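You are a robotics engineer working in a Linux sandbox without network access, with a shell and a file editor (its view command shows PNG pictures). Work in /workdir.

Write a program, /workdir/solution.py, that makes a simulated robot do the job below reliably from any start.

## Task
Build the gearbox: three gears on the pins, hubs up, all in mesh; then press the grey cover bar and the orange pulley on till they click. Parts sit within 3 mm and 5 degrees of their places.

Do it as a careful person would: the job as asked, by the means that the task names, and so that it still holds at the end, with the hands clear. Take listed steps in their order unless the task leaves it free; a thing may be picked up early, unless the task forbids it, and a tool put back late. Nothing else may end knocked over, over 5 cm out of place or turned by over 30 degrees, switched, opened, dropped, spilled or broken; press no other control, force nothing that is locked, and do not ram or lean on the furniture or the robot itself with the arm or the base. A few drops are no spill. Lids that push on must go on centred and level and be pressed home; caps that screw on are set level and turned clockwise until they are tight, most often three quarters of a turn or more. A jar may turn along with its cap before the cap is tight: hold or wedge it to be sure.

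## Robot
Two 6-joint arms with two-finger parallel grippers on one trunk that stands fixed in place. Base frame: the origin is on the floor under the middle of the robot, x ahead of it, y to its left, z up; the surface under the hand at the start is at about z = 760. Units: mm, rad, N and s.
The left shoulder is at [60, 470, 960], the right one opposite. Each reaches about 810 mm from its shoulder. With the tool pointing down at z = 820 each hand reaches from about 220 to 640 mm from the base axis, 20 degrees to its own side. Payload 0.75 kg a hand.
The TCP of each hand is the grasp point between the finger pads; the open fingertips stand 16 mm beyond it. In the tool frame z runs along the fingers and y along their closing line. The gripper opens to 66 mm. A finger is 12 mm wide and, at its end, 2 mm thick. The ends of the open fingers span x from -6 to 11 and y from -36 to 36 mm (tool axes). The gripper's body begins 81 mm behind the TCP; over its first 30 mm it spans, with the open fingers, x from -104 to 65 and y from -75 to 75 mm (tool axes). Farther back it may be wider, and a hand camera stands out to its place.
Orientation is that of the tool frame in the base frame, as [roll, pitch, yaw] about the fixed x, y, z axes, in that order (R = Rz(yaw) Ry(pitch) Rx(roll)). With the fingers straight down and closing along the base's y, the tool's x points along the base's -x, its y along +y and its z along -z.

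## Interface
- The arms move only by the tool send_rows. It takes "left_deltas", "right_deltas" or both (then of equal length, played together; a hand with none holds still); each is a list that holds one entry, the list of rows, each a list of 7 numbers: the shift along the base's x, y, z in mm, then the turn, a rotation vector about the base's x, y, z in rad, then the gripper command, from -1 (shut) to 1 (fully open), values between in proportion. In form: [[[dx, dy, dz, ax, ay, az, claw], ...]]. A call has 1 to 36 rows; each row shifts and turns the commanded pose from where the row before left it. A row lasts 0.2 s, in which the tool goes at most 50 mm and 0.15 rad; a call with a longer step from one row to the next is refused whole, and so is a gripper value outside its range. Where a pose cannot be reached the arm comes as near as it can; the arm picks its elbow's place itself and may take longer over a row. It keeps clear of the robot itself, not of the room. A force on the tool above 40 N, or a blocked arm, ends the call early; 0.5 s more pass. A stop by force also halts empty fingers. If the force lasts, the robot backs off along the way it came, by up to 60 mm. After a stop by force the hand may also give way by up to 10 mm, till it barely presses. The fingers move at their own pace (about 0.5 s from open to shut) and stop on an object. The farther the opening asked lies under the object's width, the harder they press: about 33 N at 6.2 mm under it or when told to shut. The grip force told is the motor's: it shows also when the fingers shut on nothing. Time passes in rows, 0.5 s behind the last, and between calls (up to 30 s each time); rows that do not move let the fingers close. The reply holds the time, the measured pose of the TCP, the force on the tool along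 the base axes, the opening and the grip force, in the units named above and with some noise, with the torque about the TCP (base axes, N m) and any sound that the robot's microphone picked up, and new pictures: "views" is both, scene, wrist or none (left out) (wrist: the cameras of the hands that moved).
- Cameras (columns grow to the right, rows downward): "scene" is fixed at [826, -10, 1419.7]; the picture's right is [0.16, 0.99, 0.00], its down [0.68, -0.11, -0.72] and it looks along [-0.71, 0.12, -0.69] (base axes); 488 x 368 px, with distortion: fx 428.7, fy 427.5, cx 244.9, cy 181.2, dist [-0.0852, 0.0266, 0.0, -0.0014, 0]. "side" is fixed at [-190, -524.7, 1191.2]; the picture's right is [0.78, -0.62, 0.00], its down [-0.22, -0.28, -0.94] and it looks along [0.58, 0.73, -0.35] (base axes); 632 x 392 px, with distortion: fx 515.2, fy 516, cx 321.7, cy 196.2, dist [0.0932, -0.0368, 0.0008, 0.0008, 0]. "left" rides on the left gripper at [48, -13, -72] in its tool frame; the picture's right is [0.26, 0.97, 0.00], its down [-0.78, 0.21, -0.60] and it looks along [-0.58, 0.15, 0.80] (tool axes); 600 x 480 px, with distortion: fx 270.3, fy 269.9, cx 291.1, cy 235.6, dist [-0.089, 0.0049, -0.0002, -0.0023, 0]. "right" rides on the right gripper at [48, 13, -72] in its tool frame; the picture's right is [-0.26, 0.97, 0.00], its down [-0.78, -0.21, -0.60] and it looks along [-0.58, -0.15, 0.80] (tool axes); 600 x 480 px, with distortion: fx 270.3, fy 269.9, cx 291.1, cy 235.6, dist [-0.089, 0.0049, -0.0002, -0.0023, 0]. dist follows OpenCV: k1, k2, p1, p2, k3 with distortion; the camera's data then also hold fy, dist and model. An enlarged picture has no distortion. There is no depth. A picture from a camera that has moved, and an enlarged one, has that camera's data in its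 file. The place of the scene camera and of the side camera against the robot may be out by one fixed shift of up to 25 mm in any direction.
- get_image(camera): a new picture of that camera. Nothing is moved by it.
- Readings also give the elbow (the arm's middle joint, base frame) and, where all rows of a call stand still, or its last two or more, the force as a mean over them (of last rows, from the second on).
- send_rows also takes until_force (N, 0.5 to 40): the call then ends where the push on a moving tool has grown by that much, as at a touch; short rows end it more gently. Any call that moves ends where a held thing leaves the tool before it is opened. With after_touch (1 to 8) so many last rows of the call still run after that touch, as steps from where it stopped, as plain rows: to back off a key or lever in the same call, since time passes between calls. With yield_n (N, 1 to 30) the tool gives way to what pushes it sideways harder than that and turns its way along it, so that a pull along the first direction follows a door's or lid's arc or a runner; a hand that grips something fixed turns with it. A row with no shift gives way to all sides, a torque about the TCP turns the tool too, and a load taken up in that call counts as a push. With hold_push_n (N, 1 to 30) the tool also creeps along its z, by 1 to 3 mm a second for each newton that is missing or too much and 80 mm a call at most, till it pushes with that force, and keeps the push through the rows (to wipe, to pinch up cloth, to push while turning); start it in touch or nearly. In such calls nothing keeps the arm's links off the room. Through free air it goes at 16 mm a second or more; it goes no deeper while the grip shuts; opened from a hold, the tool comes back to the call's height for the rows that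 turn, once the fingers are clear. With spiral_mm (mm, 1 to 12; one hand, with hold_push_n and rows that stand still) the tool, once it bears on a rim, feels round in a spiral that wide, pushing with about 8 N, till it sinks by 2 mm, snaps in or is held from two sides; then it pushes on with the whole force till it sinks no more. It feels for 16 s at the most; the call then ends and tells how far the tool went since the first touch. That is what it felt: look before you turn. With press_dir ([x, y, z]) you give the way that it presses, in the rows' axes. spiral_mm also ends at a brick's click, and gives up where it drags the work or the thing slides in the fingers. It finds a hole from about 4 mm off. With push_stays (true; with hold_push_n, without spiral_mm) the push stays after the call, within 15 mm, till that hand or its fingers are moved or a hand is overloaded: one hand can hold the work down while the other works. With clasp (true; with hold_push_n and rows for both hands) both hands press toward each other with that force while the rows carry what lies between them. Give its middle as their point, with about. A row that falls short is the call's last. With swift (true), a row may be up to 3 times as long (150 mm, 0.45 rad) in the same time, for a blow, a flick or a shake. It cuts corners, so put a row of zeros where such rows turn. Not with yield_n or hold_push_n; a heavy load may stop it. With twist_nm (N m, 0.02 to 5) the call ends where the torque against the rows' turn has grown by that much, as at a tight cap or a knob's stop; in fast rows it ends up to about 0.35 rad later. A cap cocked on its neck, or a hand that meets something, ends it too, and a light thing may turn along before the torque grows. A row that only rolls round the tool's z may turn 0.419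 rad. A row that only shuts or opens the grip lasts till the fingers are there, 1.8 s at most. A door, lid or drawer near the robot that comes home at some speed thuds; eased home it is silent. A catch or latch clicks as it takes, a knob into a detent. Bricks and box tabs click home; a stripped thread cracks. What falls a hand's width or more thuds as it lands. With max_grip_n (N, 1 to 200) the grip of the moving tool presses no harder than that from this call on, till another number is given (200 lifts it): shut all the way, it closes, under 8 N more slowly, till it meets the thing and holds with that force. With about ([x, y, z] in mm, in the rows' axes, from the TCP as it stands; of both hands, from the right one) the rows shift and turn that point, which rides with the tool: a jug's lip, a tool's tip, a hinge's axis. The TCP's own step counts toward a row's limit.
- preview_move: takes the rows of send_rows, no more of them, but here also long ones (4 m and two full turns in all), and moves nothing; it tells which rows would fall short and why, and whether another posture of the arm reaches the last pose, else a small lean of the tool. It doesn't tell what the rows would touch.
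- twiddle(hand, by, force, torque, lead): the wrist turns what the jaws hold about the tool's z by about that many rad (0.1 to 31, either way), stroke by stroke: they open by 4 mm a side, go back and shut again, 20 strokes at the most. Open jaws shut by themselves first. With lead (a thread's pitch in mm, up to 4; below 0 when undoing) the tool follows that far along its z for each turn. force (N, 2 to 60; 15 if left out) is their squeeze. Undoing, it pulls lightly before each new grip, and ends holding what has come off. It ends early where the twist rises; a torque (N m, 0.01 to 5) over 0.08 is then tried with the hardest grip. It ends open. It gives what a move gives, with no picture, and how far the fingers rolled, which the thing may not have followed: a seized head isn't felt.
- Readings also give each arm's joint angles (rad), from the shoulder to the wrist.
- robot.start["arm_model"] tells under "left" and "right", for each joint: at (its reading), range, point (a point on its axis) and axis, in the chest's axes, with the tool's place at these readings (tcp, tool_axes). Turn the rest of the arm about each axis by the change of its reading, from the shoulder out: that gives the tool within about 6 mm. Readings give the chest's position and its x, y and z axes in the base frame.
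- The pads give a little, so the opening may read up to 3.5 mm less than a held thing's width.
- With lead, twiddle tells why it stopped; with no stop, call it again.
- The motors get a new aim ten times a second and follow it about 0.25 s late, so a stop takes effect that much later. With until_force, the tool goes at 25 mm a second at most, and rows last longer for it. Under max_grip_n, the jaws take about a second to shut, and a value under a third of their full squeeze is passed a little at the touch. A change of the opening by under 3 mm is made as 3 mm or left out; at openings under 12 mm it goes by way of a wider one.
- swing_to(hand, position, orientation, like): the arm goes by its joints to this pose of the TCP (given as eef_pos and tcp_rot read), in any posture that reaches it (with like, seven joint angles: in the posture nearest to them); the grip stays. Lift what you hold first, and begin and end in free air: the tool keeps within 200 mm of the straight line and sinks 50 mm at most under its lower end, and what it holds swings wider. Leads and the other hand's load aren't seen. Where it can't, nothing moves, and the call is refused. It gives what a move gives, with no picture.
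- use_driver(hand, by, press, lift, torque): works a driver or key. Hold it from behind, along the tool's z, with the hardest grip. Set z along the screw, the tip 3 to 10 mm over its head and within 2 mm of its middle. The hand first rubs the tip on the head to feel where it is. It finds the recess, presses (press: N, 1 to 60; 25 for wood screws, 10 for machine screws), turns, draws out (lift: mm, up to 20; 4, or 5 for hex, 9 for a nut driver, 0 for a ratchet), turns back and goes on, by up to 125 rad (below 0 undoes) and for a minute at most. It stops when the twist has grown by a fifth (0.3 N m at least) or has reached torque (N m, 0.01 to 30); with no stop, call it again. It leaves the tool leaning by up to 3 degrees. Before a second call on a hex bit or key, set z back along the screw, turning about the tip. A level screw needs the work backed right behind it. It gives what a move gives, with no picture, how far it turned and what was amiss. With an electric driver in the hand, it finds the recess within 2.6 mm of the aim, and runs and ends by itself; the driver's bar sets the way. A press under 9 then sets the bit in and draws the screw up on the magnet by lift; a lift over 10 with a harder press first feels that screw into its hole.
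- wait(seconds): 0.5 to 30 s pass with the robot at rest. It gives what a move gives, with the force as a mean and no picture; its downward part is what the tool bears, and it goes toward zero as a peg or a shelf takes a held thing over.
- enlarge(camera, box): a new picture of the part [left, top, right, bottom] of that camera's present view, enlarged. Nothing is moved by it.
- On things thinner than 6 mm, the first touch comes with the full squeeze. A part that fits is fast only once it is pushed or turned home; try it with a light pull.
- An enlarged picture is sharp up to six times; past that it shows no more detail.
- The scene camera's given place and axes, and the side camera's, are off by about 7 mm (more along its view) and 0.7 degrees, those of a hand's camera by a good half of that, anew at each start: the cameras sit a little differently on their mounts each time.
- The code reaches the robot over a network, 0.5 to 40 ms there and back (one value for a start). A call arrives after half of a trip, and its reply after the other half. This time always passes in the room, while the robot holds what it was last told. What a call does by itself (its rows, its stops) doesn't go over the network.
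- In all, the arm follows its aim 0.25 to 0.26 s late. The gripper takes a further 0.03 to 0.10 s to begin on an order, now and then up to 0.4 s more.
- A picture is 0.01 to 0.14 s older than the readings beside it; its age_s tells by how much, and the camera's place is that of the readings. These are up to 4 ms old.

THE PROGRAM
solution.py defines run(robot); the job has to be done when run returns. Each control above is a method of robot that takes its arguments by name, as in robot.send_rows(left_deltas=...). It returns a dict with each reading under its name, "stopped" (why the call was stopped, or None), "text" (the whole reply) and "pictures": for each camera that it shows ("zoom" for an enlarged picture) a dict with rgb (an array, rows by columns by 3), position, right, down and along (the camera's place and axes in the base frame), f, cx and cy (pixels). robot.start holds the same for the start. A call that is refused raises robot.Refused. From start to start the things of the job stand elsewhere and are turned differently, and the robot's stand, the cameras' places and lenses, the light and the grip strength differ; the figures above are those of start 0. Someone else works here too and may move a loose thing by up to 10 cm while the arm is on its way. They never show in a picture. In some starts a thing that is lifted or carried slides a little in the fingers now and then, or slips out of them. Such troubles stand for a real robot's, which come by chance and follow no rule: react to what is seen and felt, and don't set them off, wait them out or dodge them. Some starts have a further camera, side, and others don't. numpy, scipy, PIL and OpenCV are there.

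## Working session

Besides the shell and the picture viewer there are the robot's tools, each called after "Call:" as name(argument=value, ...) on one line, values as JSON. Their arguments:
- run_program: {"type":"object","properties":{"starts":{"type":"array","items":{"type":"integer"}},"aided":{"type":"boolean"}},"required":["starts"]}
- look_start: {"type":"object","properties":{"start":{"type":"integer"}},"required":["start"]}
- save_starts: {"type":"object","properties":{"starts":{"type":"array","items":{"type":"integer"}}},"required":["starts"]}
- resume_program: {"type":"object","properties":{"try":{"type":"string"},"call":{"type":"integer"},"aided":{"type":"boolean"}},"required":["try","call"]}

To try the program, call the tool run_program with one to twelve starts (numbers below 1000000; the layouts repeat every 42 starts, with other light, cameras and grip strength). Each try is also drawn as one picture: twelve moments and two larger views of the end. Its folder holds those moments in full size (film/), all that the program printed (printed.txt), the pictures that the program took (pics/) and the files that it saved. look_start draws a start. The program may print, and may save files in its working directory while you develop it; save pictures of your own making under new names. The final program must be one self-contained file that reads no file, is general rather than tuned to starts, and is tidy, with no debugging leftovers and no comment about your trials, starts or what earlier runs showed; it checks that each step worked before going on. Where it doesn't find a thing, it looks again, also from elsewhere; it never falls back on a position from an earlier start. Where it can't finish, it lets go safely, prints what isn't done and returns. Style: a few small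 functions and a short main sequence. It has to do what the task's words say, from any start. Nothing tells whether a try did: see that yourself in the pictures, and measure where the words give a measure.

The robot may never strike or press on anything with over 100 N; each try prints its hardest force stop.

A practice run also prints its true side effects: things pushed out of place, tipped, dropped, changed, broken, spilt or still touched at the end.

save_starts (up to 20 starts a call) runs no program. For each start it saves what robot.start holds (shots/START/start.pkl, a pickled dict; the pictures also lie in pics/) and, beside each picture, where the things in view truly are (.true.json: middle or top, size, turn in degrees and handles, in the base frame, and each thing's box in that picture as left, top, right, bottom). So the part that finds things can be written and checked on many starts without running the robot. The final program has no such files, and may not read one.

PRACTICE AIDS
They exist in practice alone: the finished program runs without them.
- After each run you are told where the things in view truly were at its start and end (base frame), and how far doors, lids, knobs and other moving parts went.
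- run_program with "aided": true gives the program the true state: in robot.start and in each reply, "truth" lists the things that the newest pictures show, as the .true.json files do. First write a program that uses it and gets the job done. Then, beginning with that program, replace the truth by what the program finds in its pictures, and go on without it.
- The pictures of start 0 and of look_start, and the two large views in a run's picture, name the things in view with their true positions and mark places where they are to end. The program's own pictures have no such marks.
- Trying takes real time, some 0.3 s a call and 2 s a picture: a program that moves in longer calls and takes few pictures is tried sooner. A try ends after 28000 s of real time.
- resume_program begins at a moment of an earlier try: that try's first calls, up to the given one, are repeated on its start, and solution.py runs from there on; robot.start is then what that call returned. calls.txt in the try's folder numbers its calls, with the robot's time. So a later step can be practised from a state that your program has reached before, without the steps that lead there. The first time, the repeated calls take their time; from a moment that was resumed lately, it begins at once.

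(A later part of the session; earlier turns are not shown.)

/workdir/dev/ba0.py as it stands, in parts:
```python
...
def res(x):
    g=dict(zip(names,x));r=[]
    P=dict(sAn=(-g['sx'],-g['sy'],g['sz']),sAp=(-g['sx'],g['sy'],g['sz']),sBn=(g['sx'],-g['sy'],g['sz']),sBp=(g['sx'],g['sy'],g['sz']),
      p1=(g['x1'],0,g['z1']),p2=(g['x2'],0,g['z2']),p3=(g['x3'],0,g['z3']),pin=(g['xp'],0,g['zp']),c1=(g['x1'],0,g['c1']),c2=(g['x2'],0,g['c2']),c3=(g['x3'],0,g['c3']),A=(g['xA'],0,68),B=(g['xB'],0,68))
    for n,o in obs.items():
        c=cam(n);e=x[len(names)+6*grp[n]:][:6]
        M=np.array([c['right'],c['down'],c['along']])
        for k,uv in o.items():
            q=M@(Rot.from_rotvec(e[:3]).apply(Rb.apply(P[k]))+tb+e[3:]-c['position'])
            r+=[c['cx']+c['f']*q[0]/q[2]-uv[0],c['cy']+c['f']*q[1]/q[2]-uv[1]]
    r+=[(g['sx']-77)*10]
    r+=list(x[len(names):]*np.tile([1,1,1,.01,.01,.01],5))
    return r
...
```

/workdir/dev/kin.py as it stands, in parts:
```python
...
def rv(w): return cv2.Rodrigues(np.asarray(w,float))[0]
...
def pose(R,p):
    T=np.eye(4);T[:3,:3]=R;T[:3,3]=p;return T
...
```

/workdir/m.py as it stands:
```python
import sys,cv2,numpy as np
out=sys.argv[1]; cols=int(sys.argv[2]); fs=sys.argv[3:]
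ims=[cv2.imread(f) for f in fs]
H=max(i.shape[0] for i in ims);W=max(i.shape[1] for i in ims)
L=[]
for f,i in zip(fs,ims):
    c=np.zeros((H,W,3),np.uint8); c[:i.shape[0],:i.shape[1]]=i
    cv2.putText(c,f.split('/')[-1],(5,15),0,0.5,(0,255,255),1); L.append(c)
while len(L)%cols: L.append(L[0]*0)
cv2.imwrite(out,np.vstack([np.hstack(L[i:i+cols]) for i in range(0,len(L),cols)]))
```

View /workdir/v/a.png

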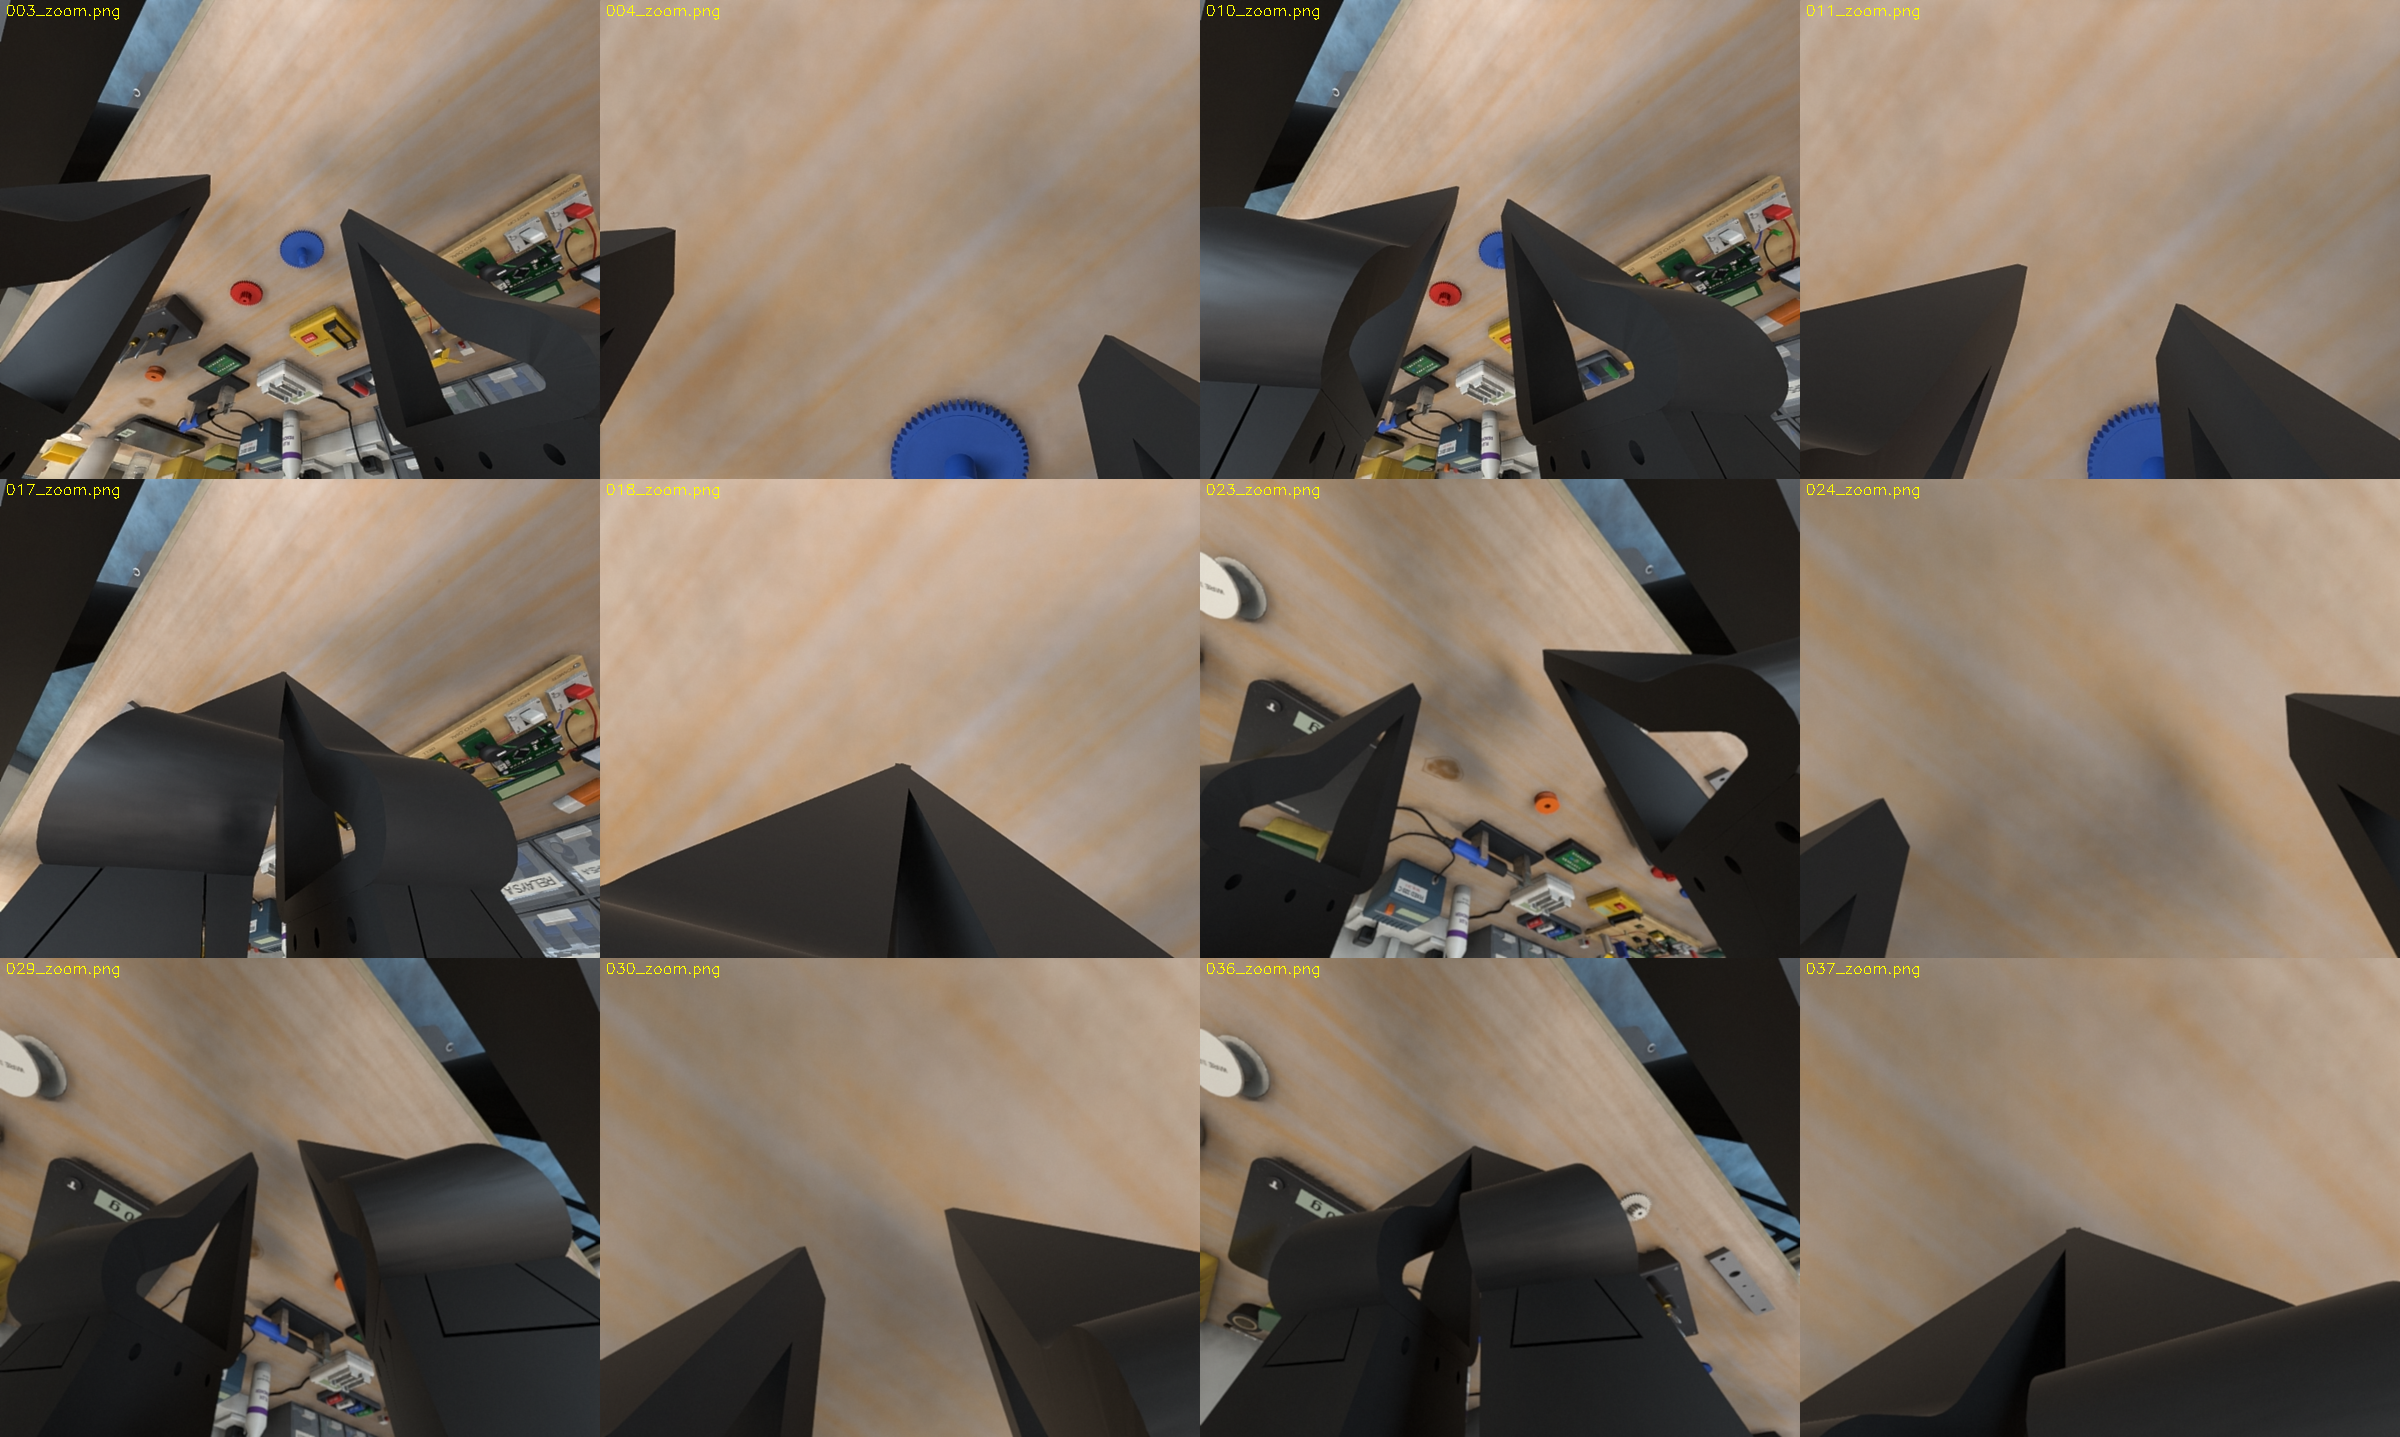

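```bash
cd /workdir; cat > dev/vis0.py <<'E'
import numpy as np, cv2, json
from scipy.ndimage import map_coordinates
from kin import *
UP=np.array([0,0,1.])
def unit(v): return v/np.linalg.norm(v,axis=-1,keepdims=True)
def apply(T,P): return np.asarray(P,float)@T[:3,:3].T+T[:3,3]
inv=np.linalg.inv
def loadpic(f):
    c=json.load(open(f.replace('.png','.json')));c['rgb']=cv2.imread(f)[:,:,::-1];return c
class View:
    def __init__(s,pic):
        s.f=np.array([pic['f'],pic.get('fy',pic['f'])]);s.c=np.array([pic['cx'],pic['cy']])
        s.rgb=np.ascontiguousarray(pic['rgb'])
        if 'dist' in pic:
            K=np.array([[s.f[0],0,s.c[0]],[0,s.f[1],s.c[1]],[0,0,1]]);s.rgb=cv2.undistort(s.rgb,K,np.array(pic['dist'],float))
        s.T=pose(Rot.from_matrix(np.array([pic['right'],pic['down'],pic['along']]).T).as_matrix(),pic['position'])
        s.img=np.log(cv2.GaussianBlur(s.rgb.astype(np.float32),(0,0),.7)+60)
        s.size=np.array(s.rgb.shape[1::-1])
    def px(s,P): return P[...,:2]/np.maximum(P[...,2:],1)*s.f+s.c
    def at(s,uv):
        m=uv.reshape(uv.shape[0],-1,2).astype(np.float32)
        return cv2.remap(s.img,m[...,0],m[...,1],cv2.INTER_LINEAR,borderMode=cv2.BORDER_REPLICATE).reshape(uv.shape[:-1]+(3,))
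ANY,LIGHT,DARK,BRASS=np.zeros(3),np.ones(3)/3,-np.ones(3)/3,np.array([.6,.3,-.9])
def E(P,D,N,cue): return np.hstack(np.broadcast_arrays(np.atleast_2d(P),D,N,cue))
def ring(x,z,r,cue,n=None,y=0):
    a=np.linspace(0,2*np.pi,n or max(12,int(r*5)),endpoint=False);N=np.c_[np.cos(a),np.sin(a),0*a]
    return E([x,y,z]+r*N,np.cross(UP,N),N,cue)
def line(A,B,N,cue,gap=1.2):
    A,B=np.array(A,float),np.array(B,float);n=max(2,int(np.linalg.norm(B-A)/gap))
    return E(A+(np.arange(n)[:,None]+.5)/n*(B-A),unit(B-A),np.array(N,float),cue)
def flanks(eye,A,B,r,cue,keep=None,gap=1.2):
    A,B=np.array(A,float),np.array(B,float);d=unit(B-A);v=eye-A;v=v-d*(v@d);L=np.linalg.norm(v);out=[np.zeros((0,12))]
    if L>r:
      for sg in (1,-1):
        N=v/L*r/L+sg*np.cross(d,v/L)*np.sqrt(1-(r/L)**2)
        if keep is None or min(N@np.array(k) for k in keep)>0: out.append(line(A+r*N,B+r*N,N,cue,gap))
    return np.vstack(out)
def teeth(x,z,n,r0,r1,w0,w1,ph,cue):
    out=[]
    one=np.vstack([line([r0,-w0/2,0],[r1,-w1/2,0],[0,-1,0],cue,(r1-r0)/3.1),line([r0,w0/2,0],[r1,w1/2,0],[0,1,0],cue,(r1-r0)/3.1),E([r1,0,0],[0,1,0],[1,0,0],cue)])
    root=E([r0,0,0],[0,1,0],[1,0,0],cue)
    for k in range(n):
        for e,a in ((one,ph+2*np.pi*k/n),(root,ph+2*np.pi*(k+.5)/n)):
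            R=rv([0,0,a]);out.append(np.hstack([e[:,:3]@R.T+[x,0,z],e[:,3:6]@R.T,e[:,6:9]@R.T,e[:,9:]]))
    return np.vstack(out)
def hidden(eye,P,cyls,boxes=()):
    h=np.zeros(len(P),bool);d=P-eye
    for x,r,z0,z1 in cyls:
        o=eye[:2]-[x,0];a=(d[:,:2]**2).sum(1)+1e-9;b=d[:,:2]@o;q=b*b-a*(o@o-(r-.06)**2);sq=np.sqrt(np.maximum(q,0))
        tz=np.sort(np.c_[(z0+.06-eye[2])/d[:,2],(z1-.06-eye[2])/d[:,2]],1)
        h|=(q>0)&(np.maximum(np.maximum((-b-sq)/a,tz[:,0]),0)<np.minimum(np.minimum((-b+sq)/a,tz[:,1]),1))
    return h
def match(view,T,Ed,reach):
    P=apply(T,Ed[:,:3]);uv=view.px(P)
    t=unit(view.px(P+.1*Ed[:,3:6]@T[:3,:3].T)-uv+1e-9);n=np.c_[t[:,1],-t[:,0]]
    n*=np.where(((view.px(P+.1*Ed[:,6:9]@T[:3,:3].T)-uv)*n).sum(1)<0,-1,1)[:,None]
    k=int(np.ceil(reach*view.f[0]/np.median(P[:,2])))+2
    s=np.arange(-k-1,k+2.)
    prof=view.at(uv[:,None,None]+s[None,:,None,None]*n[:,None,None]+np.array([-1,0,1.])[:,None]*t[:,None,None]).mean(2)
    g=prof[:,:-2]-prof[:,2:]
    cue=Ed[:,9:];resp=np.where(cue.any(1)[:,None],(g*cue[:,None]).sum(2),np.linalg.norm(g,axis=2)/1.7)
    i=np.argmax(resp[:,1:-1]*(1-.5*(s[2:-2]/k)**2),1)+1;r=np.arange(len(i))
    a,b,c=resp[r,i-1],resp[r,i],resp[r,i+1]
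    off=s[1:-1][i]+np.clip(.5*(a-c)/np.minimum(a-2*b+c,-1e-6),-.5,.5)
    ins=(uv>3).all(1)&(uv<view.size-4).all(1)&(P[:,2]>10)
    w=np.clip((b-.025)/.08,0,1)*(b>=a)*(b>=c)*ins
    return uv+off[:,None]*n,n,w
def draw(view,T,Ed,f,w=None,sc=2):
    im=cv2.resize(view.rgb[:,:,::-1],None,fx=sc,fy=sc,interpolation=cv2.INTER_CUBIC)
    for i,p in enumerate(view.px(apply(T,Ed[:,:3]))):
        if np.abs(p).max()<3000:cv2.circle(im,tuple(int(x) for x in ((p+.5)*sc-.5)*16),16,(0,255,0) if w is None or w[i]>.3 else (255,0,255),-1,cv2.LINE_AA,4)
    if f:cv2.imwrite(f,im)
    return im
from scipy.optimize import least_squares
def calib(model,g,free,views,Ts,reaches,extra=None):
    """joint fit of shape parameters and poses; model(g,eye)->(edges,visible)"""
    Ts=[T.copy() for T in Ts];g=dict(g)
    for reach,fr in reaches:
        fr=free if fr else []
        M=[]
        for v,T in zip(views,Ts):
            eye=inv(T)[:3,3];Ed,vis=model(g,eye);uv,n,w=match(v,T,Ed,reach);M.append((eye,uv,n,w*vis))
        def un(x):
            gg=dict(g);gg.update({k:g[k]+d for k,d in zip(fr,x)})
            return gg,[T@pose(rv(e[:3]/50),e[3:]) for T,e in zip(Ts,x[len(fr):].reshape(-1,6))]
        def res(x):
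            gg,TT=un(x);r=[]
            for v,T,(eye,uv,n,w) in zip(views,TT,M):
                Ed,_=model(gg,eye,g);P=apply(T,Ed[:,:3]);r.append(((v.px(P)-uv)*n).sum(1)*w*np.clip(P[:,2],30,2000)/v.f[0])
            return np.concatenate(r+[x*.01])
        s=least_squares(res,np.zeros(len(fr)+6*len(views)),loss='cauchy',f_scale=max(reach/5,.04),max_nfev=6,diff_step=None,x_scale=1)
        g,Ts=un(s.x)
    r=s.fun[np.abs(s.fun)>1e-6];print('median res',np.median(np.abs(r)).round(3))
    return g,Ts,M
E
cat > dev/cal_base.py <<'E'
import sys;sys.path.insert(0,'dev')
from vis0 import *
import glob,pickle
g=dict(L=83,W=35,fil=2.5,H=29.6,sx=77,sy=28.7,sz=29.93,sr=2.3,x1=-28.84,x2=.71,x3=34.63,xp=-53.44,zt=62.9,rt=1.1,rp=2.,zp=37.5,c1=31.1,c2=38.4,c3=45.8,rc=4.1,rc2=4.6,xA=-73,xB=73,rP=5,rQ=3,zs=56,ph=0,r0=5,r1=7,w0=1.8,w1=.7,dx=0)
def model(g,eye,g0=None):
    g0=g0 or g
    G=type('G',(),g);L=[];cyl=[]
    def fl(A,B,r,cue,n):
        e=flanks(eye,A,B,r,cue,gap=np.linalg.norm(np.subtract(A,B))/(n+.5));return e
    for sx in(1,-1):
        for sy in(1,-1): L.append(ring(sx*G.sx+G.dx,G.sz,G.sr,LIGHT,16,sy*G.sy))
    for x,c in((G.x1,G.c1),(G.x2,G.c2),(G.x3,G.c3)):
        L+=[ring(x,G.zt,G.rt,LIGHT,10),fl([x,0,c+1],[x,0,G.zt-3],G.rp,ANY,12),fl([x,0,G.H+.3],[x,0,c-.7],G.rc2,BRASS,8)]
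        e=ring(x,G.H,G.rc2,BRASS,24);e2=ring(x,c-.5,G.rc2,BRASS,24)
        e[(e[:,6:9]*(eye-e[:,:3])).sum(1)<0,9:]*=1e-3;e2[(e2[:,6:9]*(eye-e2[:,:3])).sum(1)>0,9:]*=1e-3
        L+=[e,e2];cyl+=[(x,G.rp,c,G.zt-1),(x,G.rc2,G.H,c-.5)]
    for x in(G.xA,G.xB):
        L+=[fl([x,0,G.H+1],[x,0,G.zs-1.5],G.rP,ANY,16),fl([x,0,G.zs+1],[x,0,65],G.rQ,ANY,8)];cyl+=[(x,G.rP,G.H,G.zs),(x,G.rQ,G.zs,67)]
    L.append(teeth(G.xp,G.zp,12,G.r0,G.r1,G.w0,G.w1,G.ph,BRASS)) if 0 else L.append(ring(G.xp,G.zp+.7,1,-BRASS,10))
    cyl+=[(G.xp,7,G.H,G.zp)]
    a,b,z=G.L-G.fil,G.W-G.fil,G.H-G.fil
    ok=[np.ones(sum(map(len,L)),bool)]
    for A,B,k in [([-a,b,z],[a,b,z],[0,1,0]),([-a,-b,z],[a,-b,z],[0,-1,0]),([a,-b,z],[a,b,z],[1,0,0]),([-a,-b,z],[-a,b,z],[-1,0,0])]:
        e=fl(A,B,G.fil,DARK,40 if k[1] else 20);L.append(e);ok.append((e[:,6:9]@k>0)&(e[:,8]>0))
    for sx in(1,-1):
        for sy in(1,-1):
            e=fl([sx*a,sy*b,6],[sx*a,sy*b,z],G.fil,DARK,10);L.append(e);ok.append((e[:,6]*sx>0)&(e[:,7]*sy>0))
    Ed=np.vstack(L)
    return Ed,np.concatenate(ok)&~hidden(eye,Ed[:,:3],cyl)&((np.abs(Ed[:,9:]).sum(1)>.01)|(np.abs(Ed[:,9:]).sum(1)==0))
if __name__=='__main__':
  corr={0:[-0.6,1.4,3.4,-6.1,-8.1,-3.9],1:[-0.7,0.9,3.1,-4.4,-5.4,-4.],2:[-0.6,0.5,3.,-6.1,-3.2,-4.],3:[-0.4,-0.4,-0.4,-5.6,-13.3,-11.8],4:[-0.4,0.1,-0.3,25.8,8.6,-3.3]}
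  grp={'010':0,'015':1,'019':2,'001':3,'002':3,'003':3,'004':4,'005':4,'006':4}
  V=[];Ts=[]
  for n,k in grp.items():
    v=View(loadpic(f'runs/005_start0/pics/{n}_zoom.png'));e=np.array(corr[k])
    V.append(v);Ts.append(inv(v.T)@pose(rv(np.radians(e[:3]))@rv([0,0,np.radians(-108)]),np.array([349,6,760])+e[3:]))
  free=[k for k in g if k not in 'L ph r0 r1 w0 w1 zs zt'.split()]
  g,Ts,M=calib(model,g,free,V,Ts,[(1.5,0),(1.5,1),(.8,1),(.5,1),(.3,1)])
  print({k:round(float(v),2) for k,v in g.items()})
  ims=[]
  for v,T,m in zip(V,Ts,M):
    Ed,vis=model(g,m[0]);ims.append(cv2.resize(draw(v,T,Ed[vis],None,m[3][vis]),(960,760)))
  cv2.imwrite('v/a.png',np.vstack([np.hstack([ims[0],ims[4]]),np.hstack([ims[6],ims[8]])]))
E
time python3 dev/cal_base.py
```

```text
median res 0.039
{'L': 83.0, 'W': 34.9, 'fil': 3.16, 'H': 29.58, 'sx': 75.13, 'sy': 28.04, 'sz': 30.08, 'sr': 2.21, 'x1': -28.06, 'x2': 0.96, 'x3': 34.01, 'xp': -52.1, 'zt': 62.9, 'rt': 1.26, 'rp': 1.98, 'zp': 37.72, 'c1': 31.98, 'c2': 38.6, 'c3': 45.6, 'rc': 4.1, 'rc2': 4.84, 'xA': -71.16, 'xB': 72.0, 'rP': 5.05, 'rQ': 2.93, 'zs': 56.0, 'ph': 0.0, 'r0': 5.0, 'r1': 7.0, 'w0': 1.8, 'w1': 0.7, 'dx': 0.01}
real	1m36.216s
user	1m40.144s
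sys	0m0.402s
```

View /workdir/v/a.png

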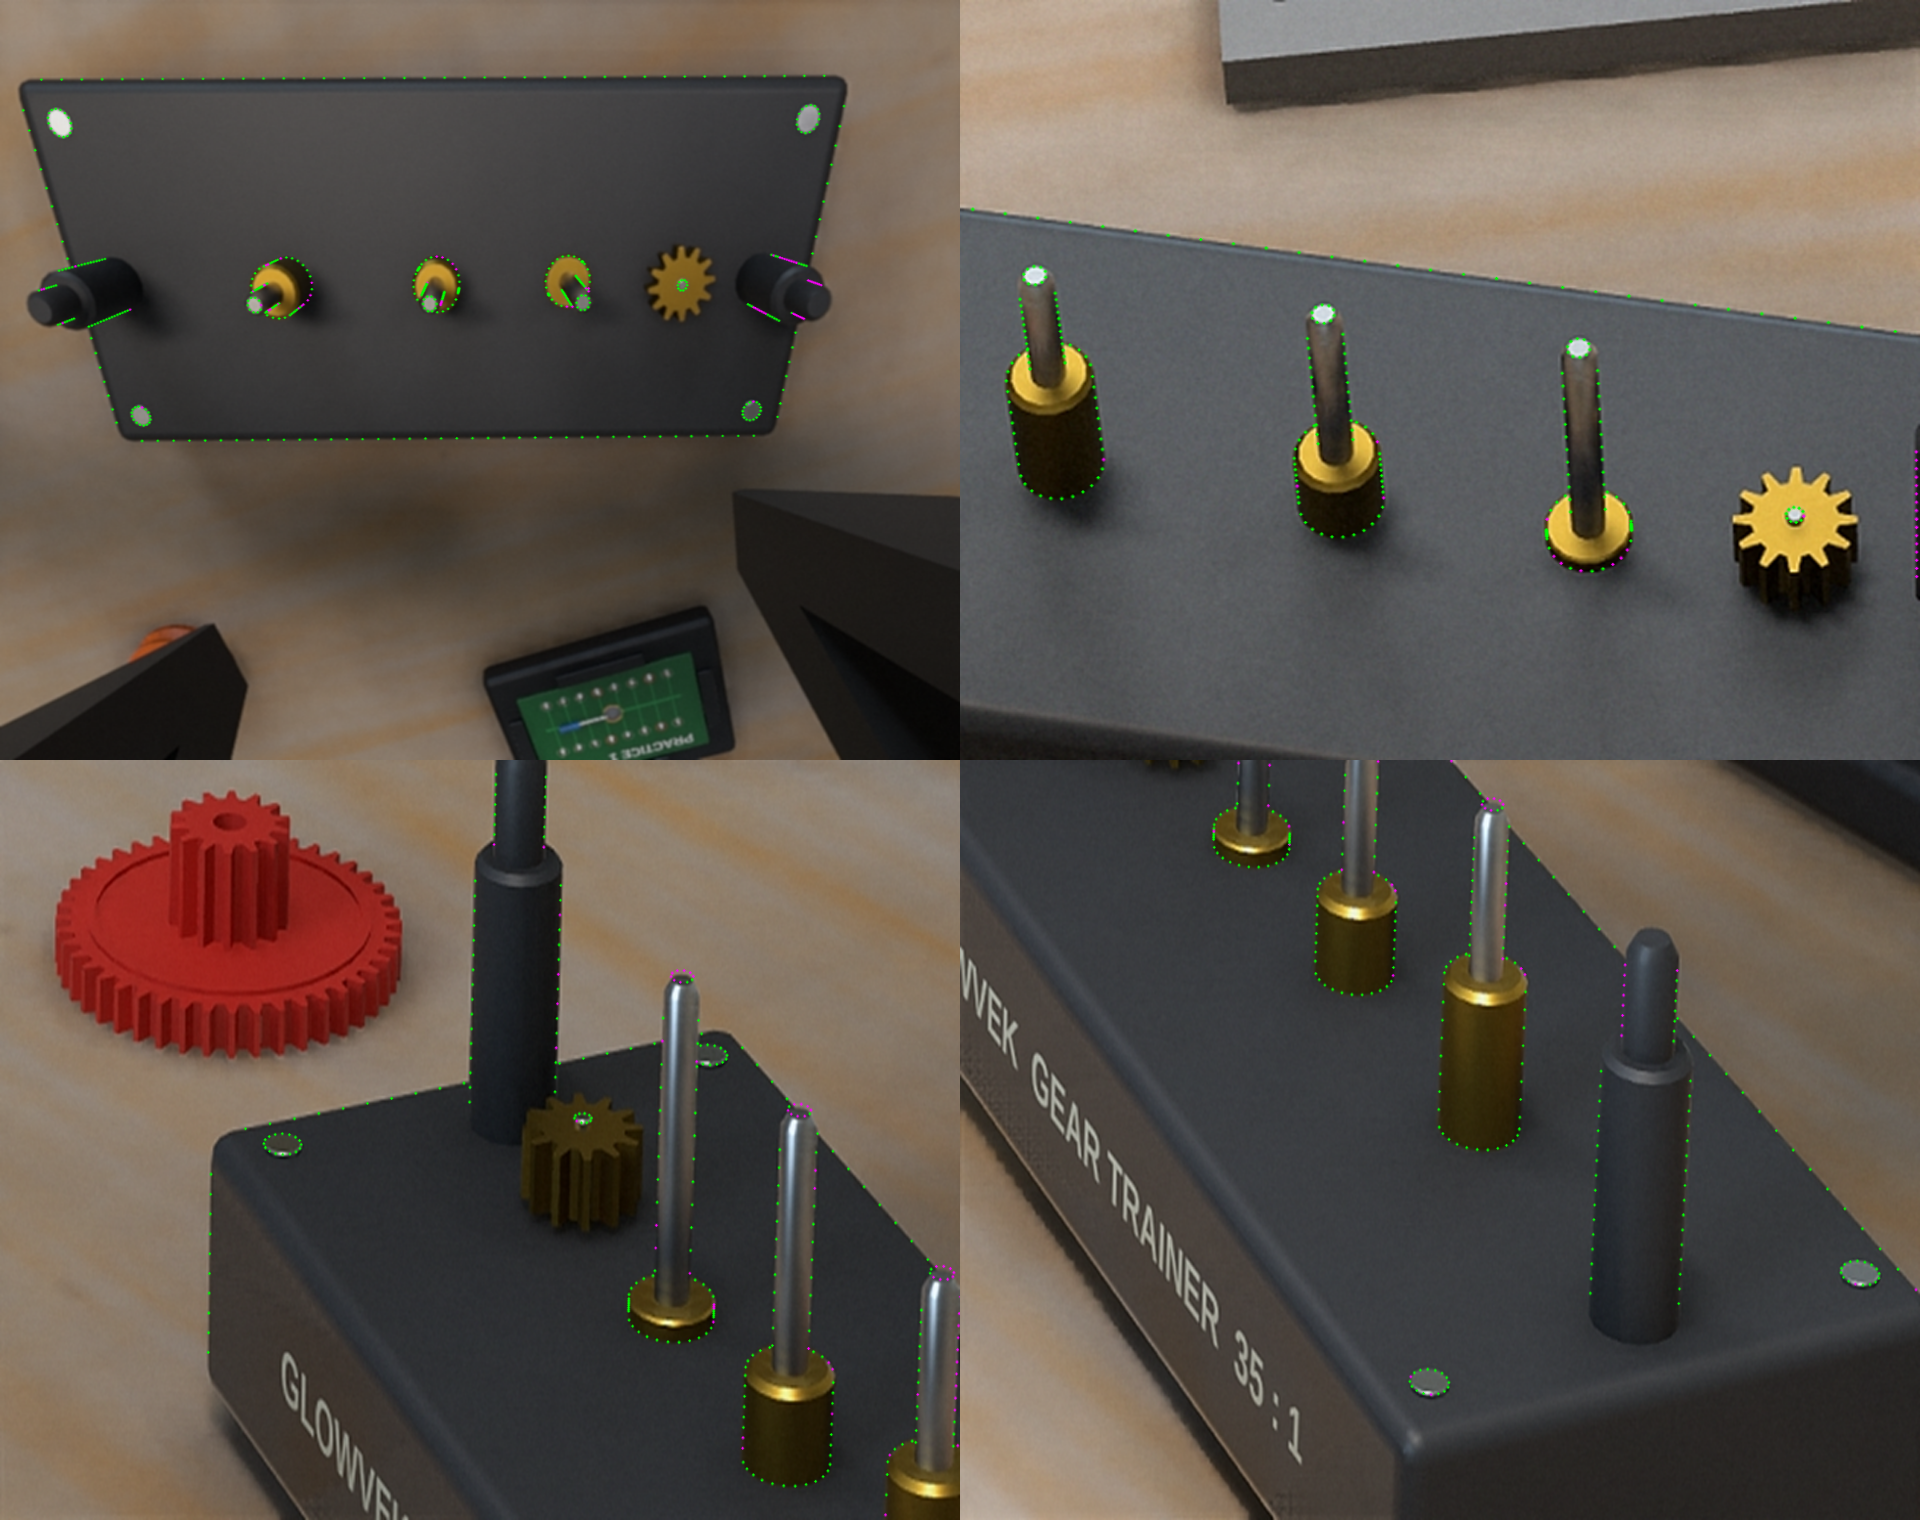

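```bash
cd /workdir; python3 - <<'E'
import re
s=open('dev/vis0.py').read()
s=s.replace("s.img=np.log(cv2.GaussianBlur(s.rgb.astype(np.float32),(0,0),.7)+60)","s.img=cv2.GaussianBlur(s.rgb.astype(np.float32),(0,0),.7)")
s=s.replace("g=prof[:,:-2]-prof[:,2:]","g=(prof[:,:-2]-prof[:,2:])/(prof.mean((1,2),keepdims=True)+60)")
open('dev/vis0.py','w').write(s)
E
cat > dev/unwrap.py <<'E'
import sys;sys.path.insert(0,'dev')
from vis0 import *
# bore / shaft-top pixel by hand -> rectify to the planes
items=[('runs/004_start0/pics/003_zoom.png',(134,174),16,5),('runs/004_start0/pics/006_zoom.png',(179,194),16,5),('runs/004_start0/pics/008_zoom.png',(191,155),33,5)]
out=[]
for f,uv,h,h2 in items:
    v=View(loadpic(f));d=v.T[:3,:3]@np.r_[(uv-v.c)/v.f,1];P=v.T[:3,3]+d*(760-11.8+h-v.T[2,3])/d[2]
    row=[]
    for z in (h,h2):
        s=(np.arange(600)-299.5)/10;X,Y=np.meshgrid(s,s)
        Q=np.stack([X,-Y,0*X+z-h],-1)+P
        im=v.at(v.px(apply(inv(v.T),Q))).astype(np.uint8)[:,:,::-1].copy()
        a=np.linspace(0,2*np.pi,720,endpoint=False)
        for r in np.arange(4,27,.5):
            I=v.at(v.px(apply(inv(v.T),P+np.c_[r*np.cos(a),r*np.sin(a),0*a+z-h]))).mean(1);F=np.abs(np.fft.rfft(I))/360;k=np.argmax(F[10:70])+10
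            if F[k]>10:print(f[-12:],z,r,k,F[k].round(1))
        for r in range(5,30,5):cv2.circle(im,(300,300),r*10,(0,255,0),1)
        row.append(im)
    out.append(np.vstack(row))
cv2.imwrite('v/a.png',np.hstack(out))
E
python3 dev/unwrap.py
```

```text
003_zoom.png 16 6.0 14 22.8
003_zoom.png 16 6.5 14 67.8
003_zoom.png 16 7.0 14 64.1
003_zoom.png 16 7.5 14 53.9
003_zoom.png 16 8.0 14 37.2
003_zoom.png 16 8.5 17 11.2
003_zoom.png 16 9.0 17 18.9
003_zoom.png 16 9.5 17 17.9
003_zoom.png 16 10.0 19 13.9
003_zoom.png 16 10.5 19 14.4
003_zoom.png 16 13.5 17 11.0
003_zoom.png 16 15.5 10 11.1
003_zoom.png 16 20.0 30 10.1
003_zoom.png 16 21.0 31 10.6
003_zoom.png 16 22.0 33 11.6
003_zoom.png 16 22.5 35 10.1
003_zoom.png 16 23.0 35 12.2
003_zoom.png 16 24.0 11 12.8
003_zoom.png 16 24.5 45 11.0
003_zoom.png 16 25.0 44 10.3
003_zoom.png 16 25.5 44 10.7
003_zoom.png 16 26.5 55 13.2
003_zoom.png 5 5.5 10 11.9
003_zoom.png 5 6.0 10 13.1
003_zoom.png 5 6.5 10 16.9
003_zoom.png 5 7.0 11 14.3
003_zoom.png 5 7.5 11 22.1
003_zoom.png 5 8.0 10 16.3
003_zoom.png 5 8.5 10 11.0
003_zoom.png 5 9.0 21 11.5
003_zoom.png 5 10.0 19 10.7
003_zoom.png 5 11.0 10 11.9
003_zoom.png 5 11.5 10 18.5
003_zoom.png 5 12.0 10 12.4
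003_zoom.png 5 17.5 36 46.7
003_zoom.png 5 18.0 36 68.0
003_zoom.png 5 18.5 36 64.7
003_zoom.png 5 19.0 36 54.5
003_zoom.png 5 19.5 36 32.2
003_zoom.png 5 20.5 40 10.2
003_zoom.png 5 21.5 43 10.4
003_zoom.png 5 22.0 43 11.8
003_zoom.png 5 22.5 42 11.4
003_zoom.png 5 23.0 42 10.5
006_zoom.png 16 6.0 14 11.1
006_zoom.png 16 6.5 14 34.0
006_zoom.png 16 7.0 14 32.6
006_zoom.png 16 7.5 14 27.3
006_zoom.png 16 8.0 14 19.4
006_zoom.png 16 26.0 10 10.2
006_zoom.png 5 21.5 44 13.2
006_zoom.png 5 22.0 44 23.7
006_zoom.png 5 22.5 44 21.8
006_zoom.png 5 23.0 44 19.0
006_zoom.png 5 23.5 44 14.4
008_zoom.png 5 25.5 52 10.1
008_zoom.png 5 26.0 53 18.2
008_zoom.png 5 26.5 53 21.0
```

View /workdir/v/a.png

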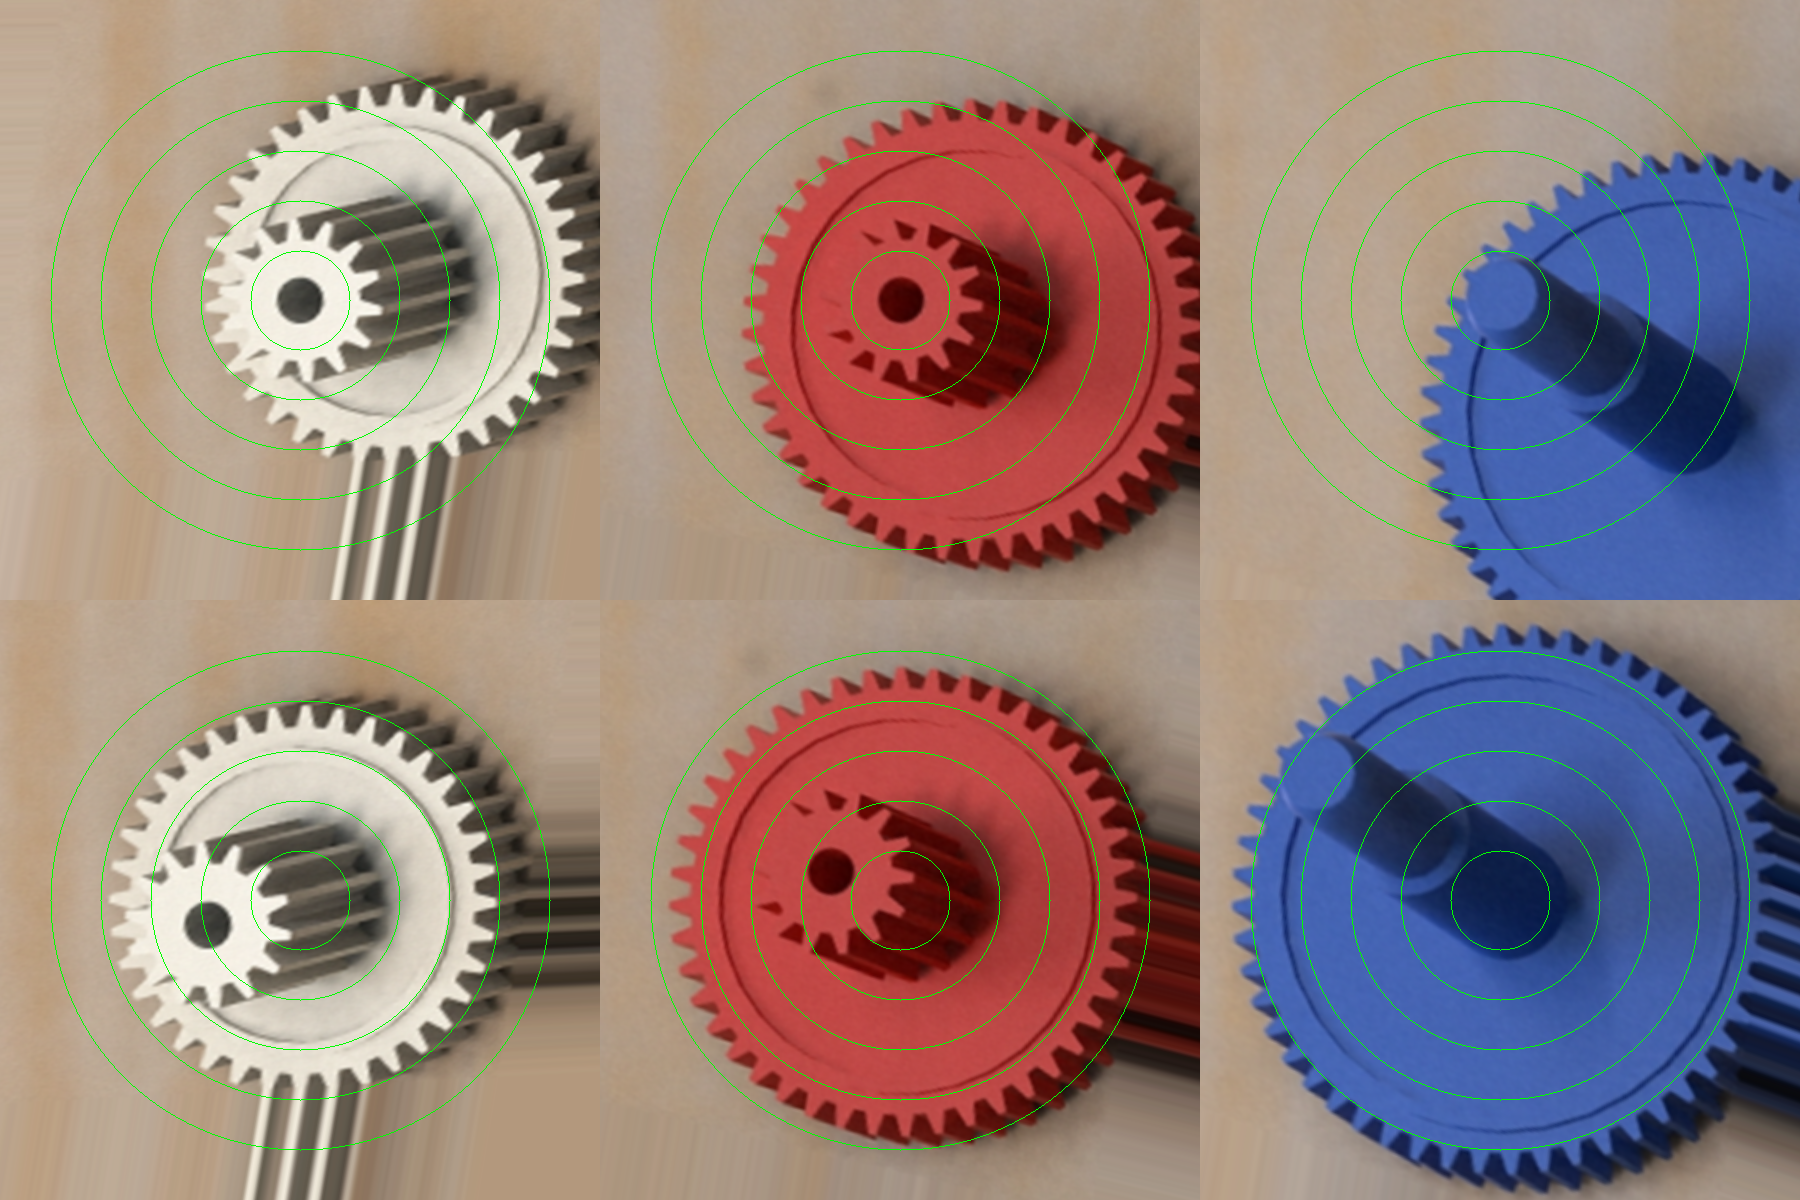

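```bash
cd /workdir; python3 - <<'E'
s=open('dev/vis0.py').read()
a=s.index("def teeth(");b=s.index("def hidden(")
s=s[:a]+'''def teeth(x,z,n,r0,r1,w0,w1,ph,cue):
    t=np.array([.25,.5,.75]);r=r0+t*(r1-r0);w=(w0+t*(w1-w0))/2;d=(r1-r0)+.5j*(w1-w0);d/=abs(d);h=np.exp(1j*np.pi/n)
    P=np.r_[r+1j*w,r-1j*w,r1,r0*h];N=np.r_[[1j*d]*3,[np.conj(1j*d)]*3,1,h]
    k=np.exp(1j*(ph+2*np.pi*np.arange(n)/n))[:,None];P=(P*k).ravel();N=(N*k).ravel();o=0*P.real
    return E(np.c_[P.real+x,P.imag,o+z],np.c_[-N.imag,N.real,o],np.c_[N.real,N.imag,o],cue)
'''+s[b:]
open('dev/vis0.py','w').write(s)
E
cat > dev/cal_gear.py <<'E'
import sys;sys.path.insert(0,'dev')
from vis0 import *
R4='runs/004_start0/pics/%s_zoom.png'
def init(f,uv,h,n,dz):
    v=View(loadpic(f));d=v.T[:3,:3]@np.r_[(uv-v.c)/v.f,1];P=v.T[:3,3]+d*(760+dz+h-v.T[2,3])/d[2]
    T=inv(v.T)@pose(np.eye(3),P-[0,0,h]);return v,T
def phase(v,T,n,r,z):
    a=np.linspace(0,2*np.pi,720,endpoint=False);I=v.at(v.px(apply(T,np.c_[r*np.cos(a),r*np.sin(a),0*a+z]))).mean(1)
    F=(I*np.exp(1j*n*a)).sum();return np.angle(F)/n,abs(F)/360
def model(g,eye,g0=None):
    G=type('G',(),g);n=G.n
    L=[teeth(0,G.zd,n,n/2-G.ded,n/2+1,G.w0,G.w1,0,ANY)]
    if n<50:
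        L+=[teeth(0,16,14,7-G.hd,7+G.ha,G.hw0,G.hw1,G.ph,ANY),ring(0,16,G.rb,DARK,24)];cyl=[(0,8,5,15.9)]
    else:
        L+=[flanks(eye,[0,0,6],[0,0,20],G.r1,ANY),flanks(eye,[0,0,22],[0,0,31],G.r2,ANY),ring(0,33,G.r3,ANY,24),ring(0,G.zs,G.r1,ANY,24)];cyl=[(0,G.r1,5,G.zs),(0,G.r2,G.zs,32)]
    Ed=np.vstack(L);return Ed,~hidden(eye,Ed[:,:3],cyl)
ims=[]
for n,h,it in [(36,16,[(R4%'003',(134,174),-11.8),(R4%'004',(442,94),-3.3),(R4%'005',(208,312),-4)]),(44,16,[(R4%'006',(179,194),-11.8),(R4%'007',(413,106),-3.3)]),(52,33,[(R4%'008',(193,156),-11.8),(R4%'009',(395,68),-3.3)])]:
    g=dict(n=n,zd=5,ded=1.25,w0=2.,w1=.7,hd=1.25,ha=1,hw0=2,hw1=.7,ph=0,rb=2.3,r1=6,r2=4.5,r3=3.5,zs=21)
    V=[];Ts=[]
    for f,uv,dz in it:
        v,T=init(f,np.array(uv),h,n,dz)
        best=max((phase(v,T@pose(np.eye(3),[x,y,0]),n,n/2,5)[::-1],x,y) for x in np.arange(-1.5,1.6,.3) for y in np.arange(-1.5,1.6,.3))
        T=T@pose(rv([0,0,best[0][1]]),[best[1],best[2],0])
        if n<50:
            ph=phase(v,T,14,7,16)[0]
            # turn by whole teeth so that the hub phase is nearest 0
            k=min(range(n),key=lambda k:abs(np.angle(np.exp(14j*(ph-2*np.pi*k/n)))));print(n,best[1:],np.degrees(np.angle(np.exp(14j*(ph-2*np.pi*k/n)))/14))
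            T=T@pose(rv([0,0,2*np.pi*k/n]),[0,0,0])
        V.append(v);Ts.append(T)
    free='zd ded w0 w1 '+('hd ha hw0 hw1 ph rb' if n<50 else 'r1 r2 r3 zs')
    g,Ts,M=calib(model,g,free.split(),V,Ts,[(.6,0),(.6,1),(.6,1),(.4,1),(.3,1),(.25,1)])
    print({k:round(float(g[k]),2) for k in free.split()})
    for v,T,m in list(zip(V,Ts,M))[:2]:
        Ed,vis=model(g,m[0]);ims.append(cv2.resize(draw(v,T,Ed[vis],None,m[3][vis]),(640,500)))
cv2.imwrite('v/a.png',np.vstack([np.hstack(ims[::2]),np.hstack(ims[1::2])]))
E
time python3 dev/cal_gear.py; python3 m.py v/b.png 3 $(ls runs/004_start0/pics/*zoom*.png | tail -n 5)
```

```text
36 (np.float64(0.30000000000000027), np.float64(2.220446049250313e-16)) 0.5793818154513591
36 (np.float64(-0.2999999999999998), np.float64(-0.2999999999999998)) 0.43491737240612066
36 (np.float64(2.220446049250313e-16), np.float64(2.220446049250313e-16)) 0.3052305676411791
median res 0.008
{'zd': 5.03, 'ded': 1.1, 'w0': 1.84, 'w1': 0.79, 'hd': 1.09, 'ha': 1.02, 'hw0': 1.65, 'hw1': 0.86, 'ph': 0.01, 'rb': 2.23}
44 (np.float64(0.30000000000000027), np.float64(2.220446049250313e-16)) 0.5142672122108
44 (np.float64(-1.5), np.float64(2.220446049250313e-16)) -0.12633350821911465
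median res 0.014
{'zd': 5.07, 'ded': 1.09, 'w0': 1.84, 'w1': 0.78, 'hd': 1.08, 'ha': 1.03, 'hw0': 1.67, 'hw1': 0.85, 'ph': 0.01, 'rb': 2.23}
median res 0.017
{'zd': 5.04, 'ded': 1.08, 'w0': 1.86, 'w1': 0.8, 'r1': 5.97, 'r2': 4.45, 'r3': 3.5, 'zs': 19.99}
real	0m3.415s
user	0m6.114s
sys	0m0.099s
```

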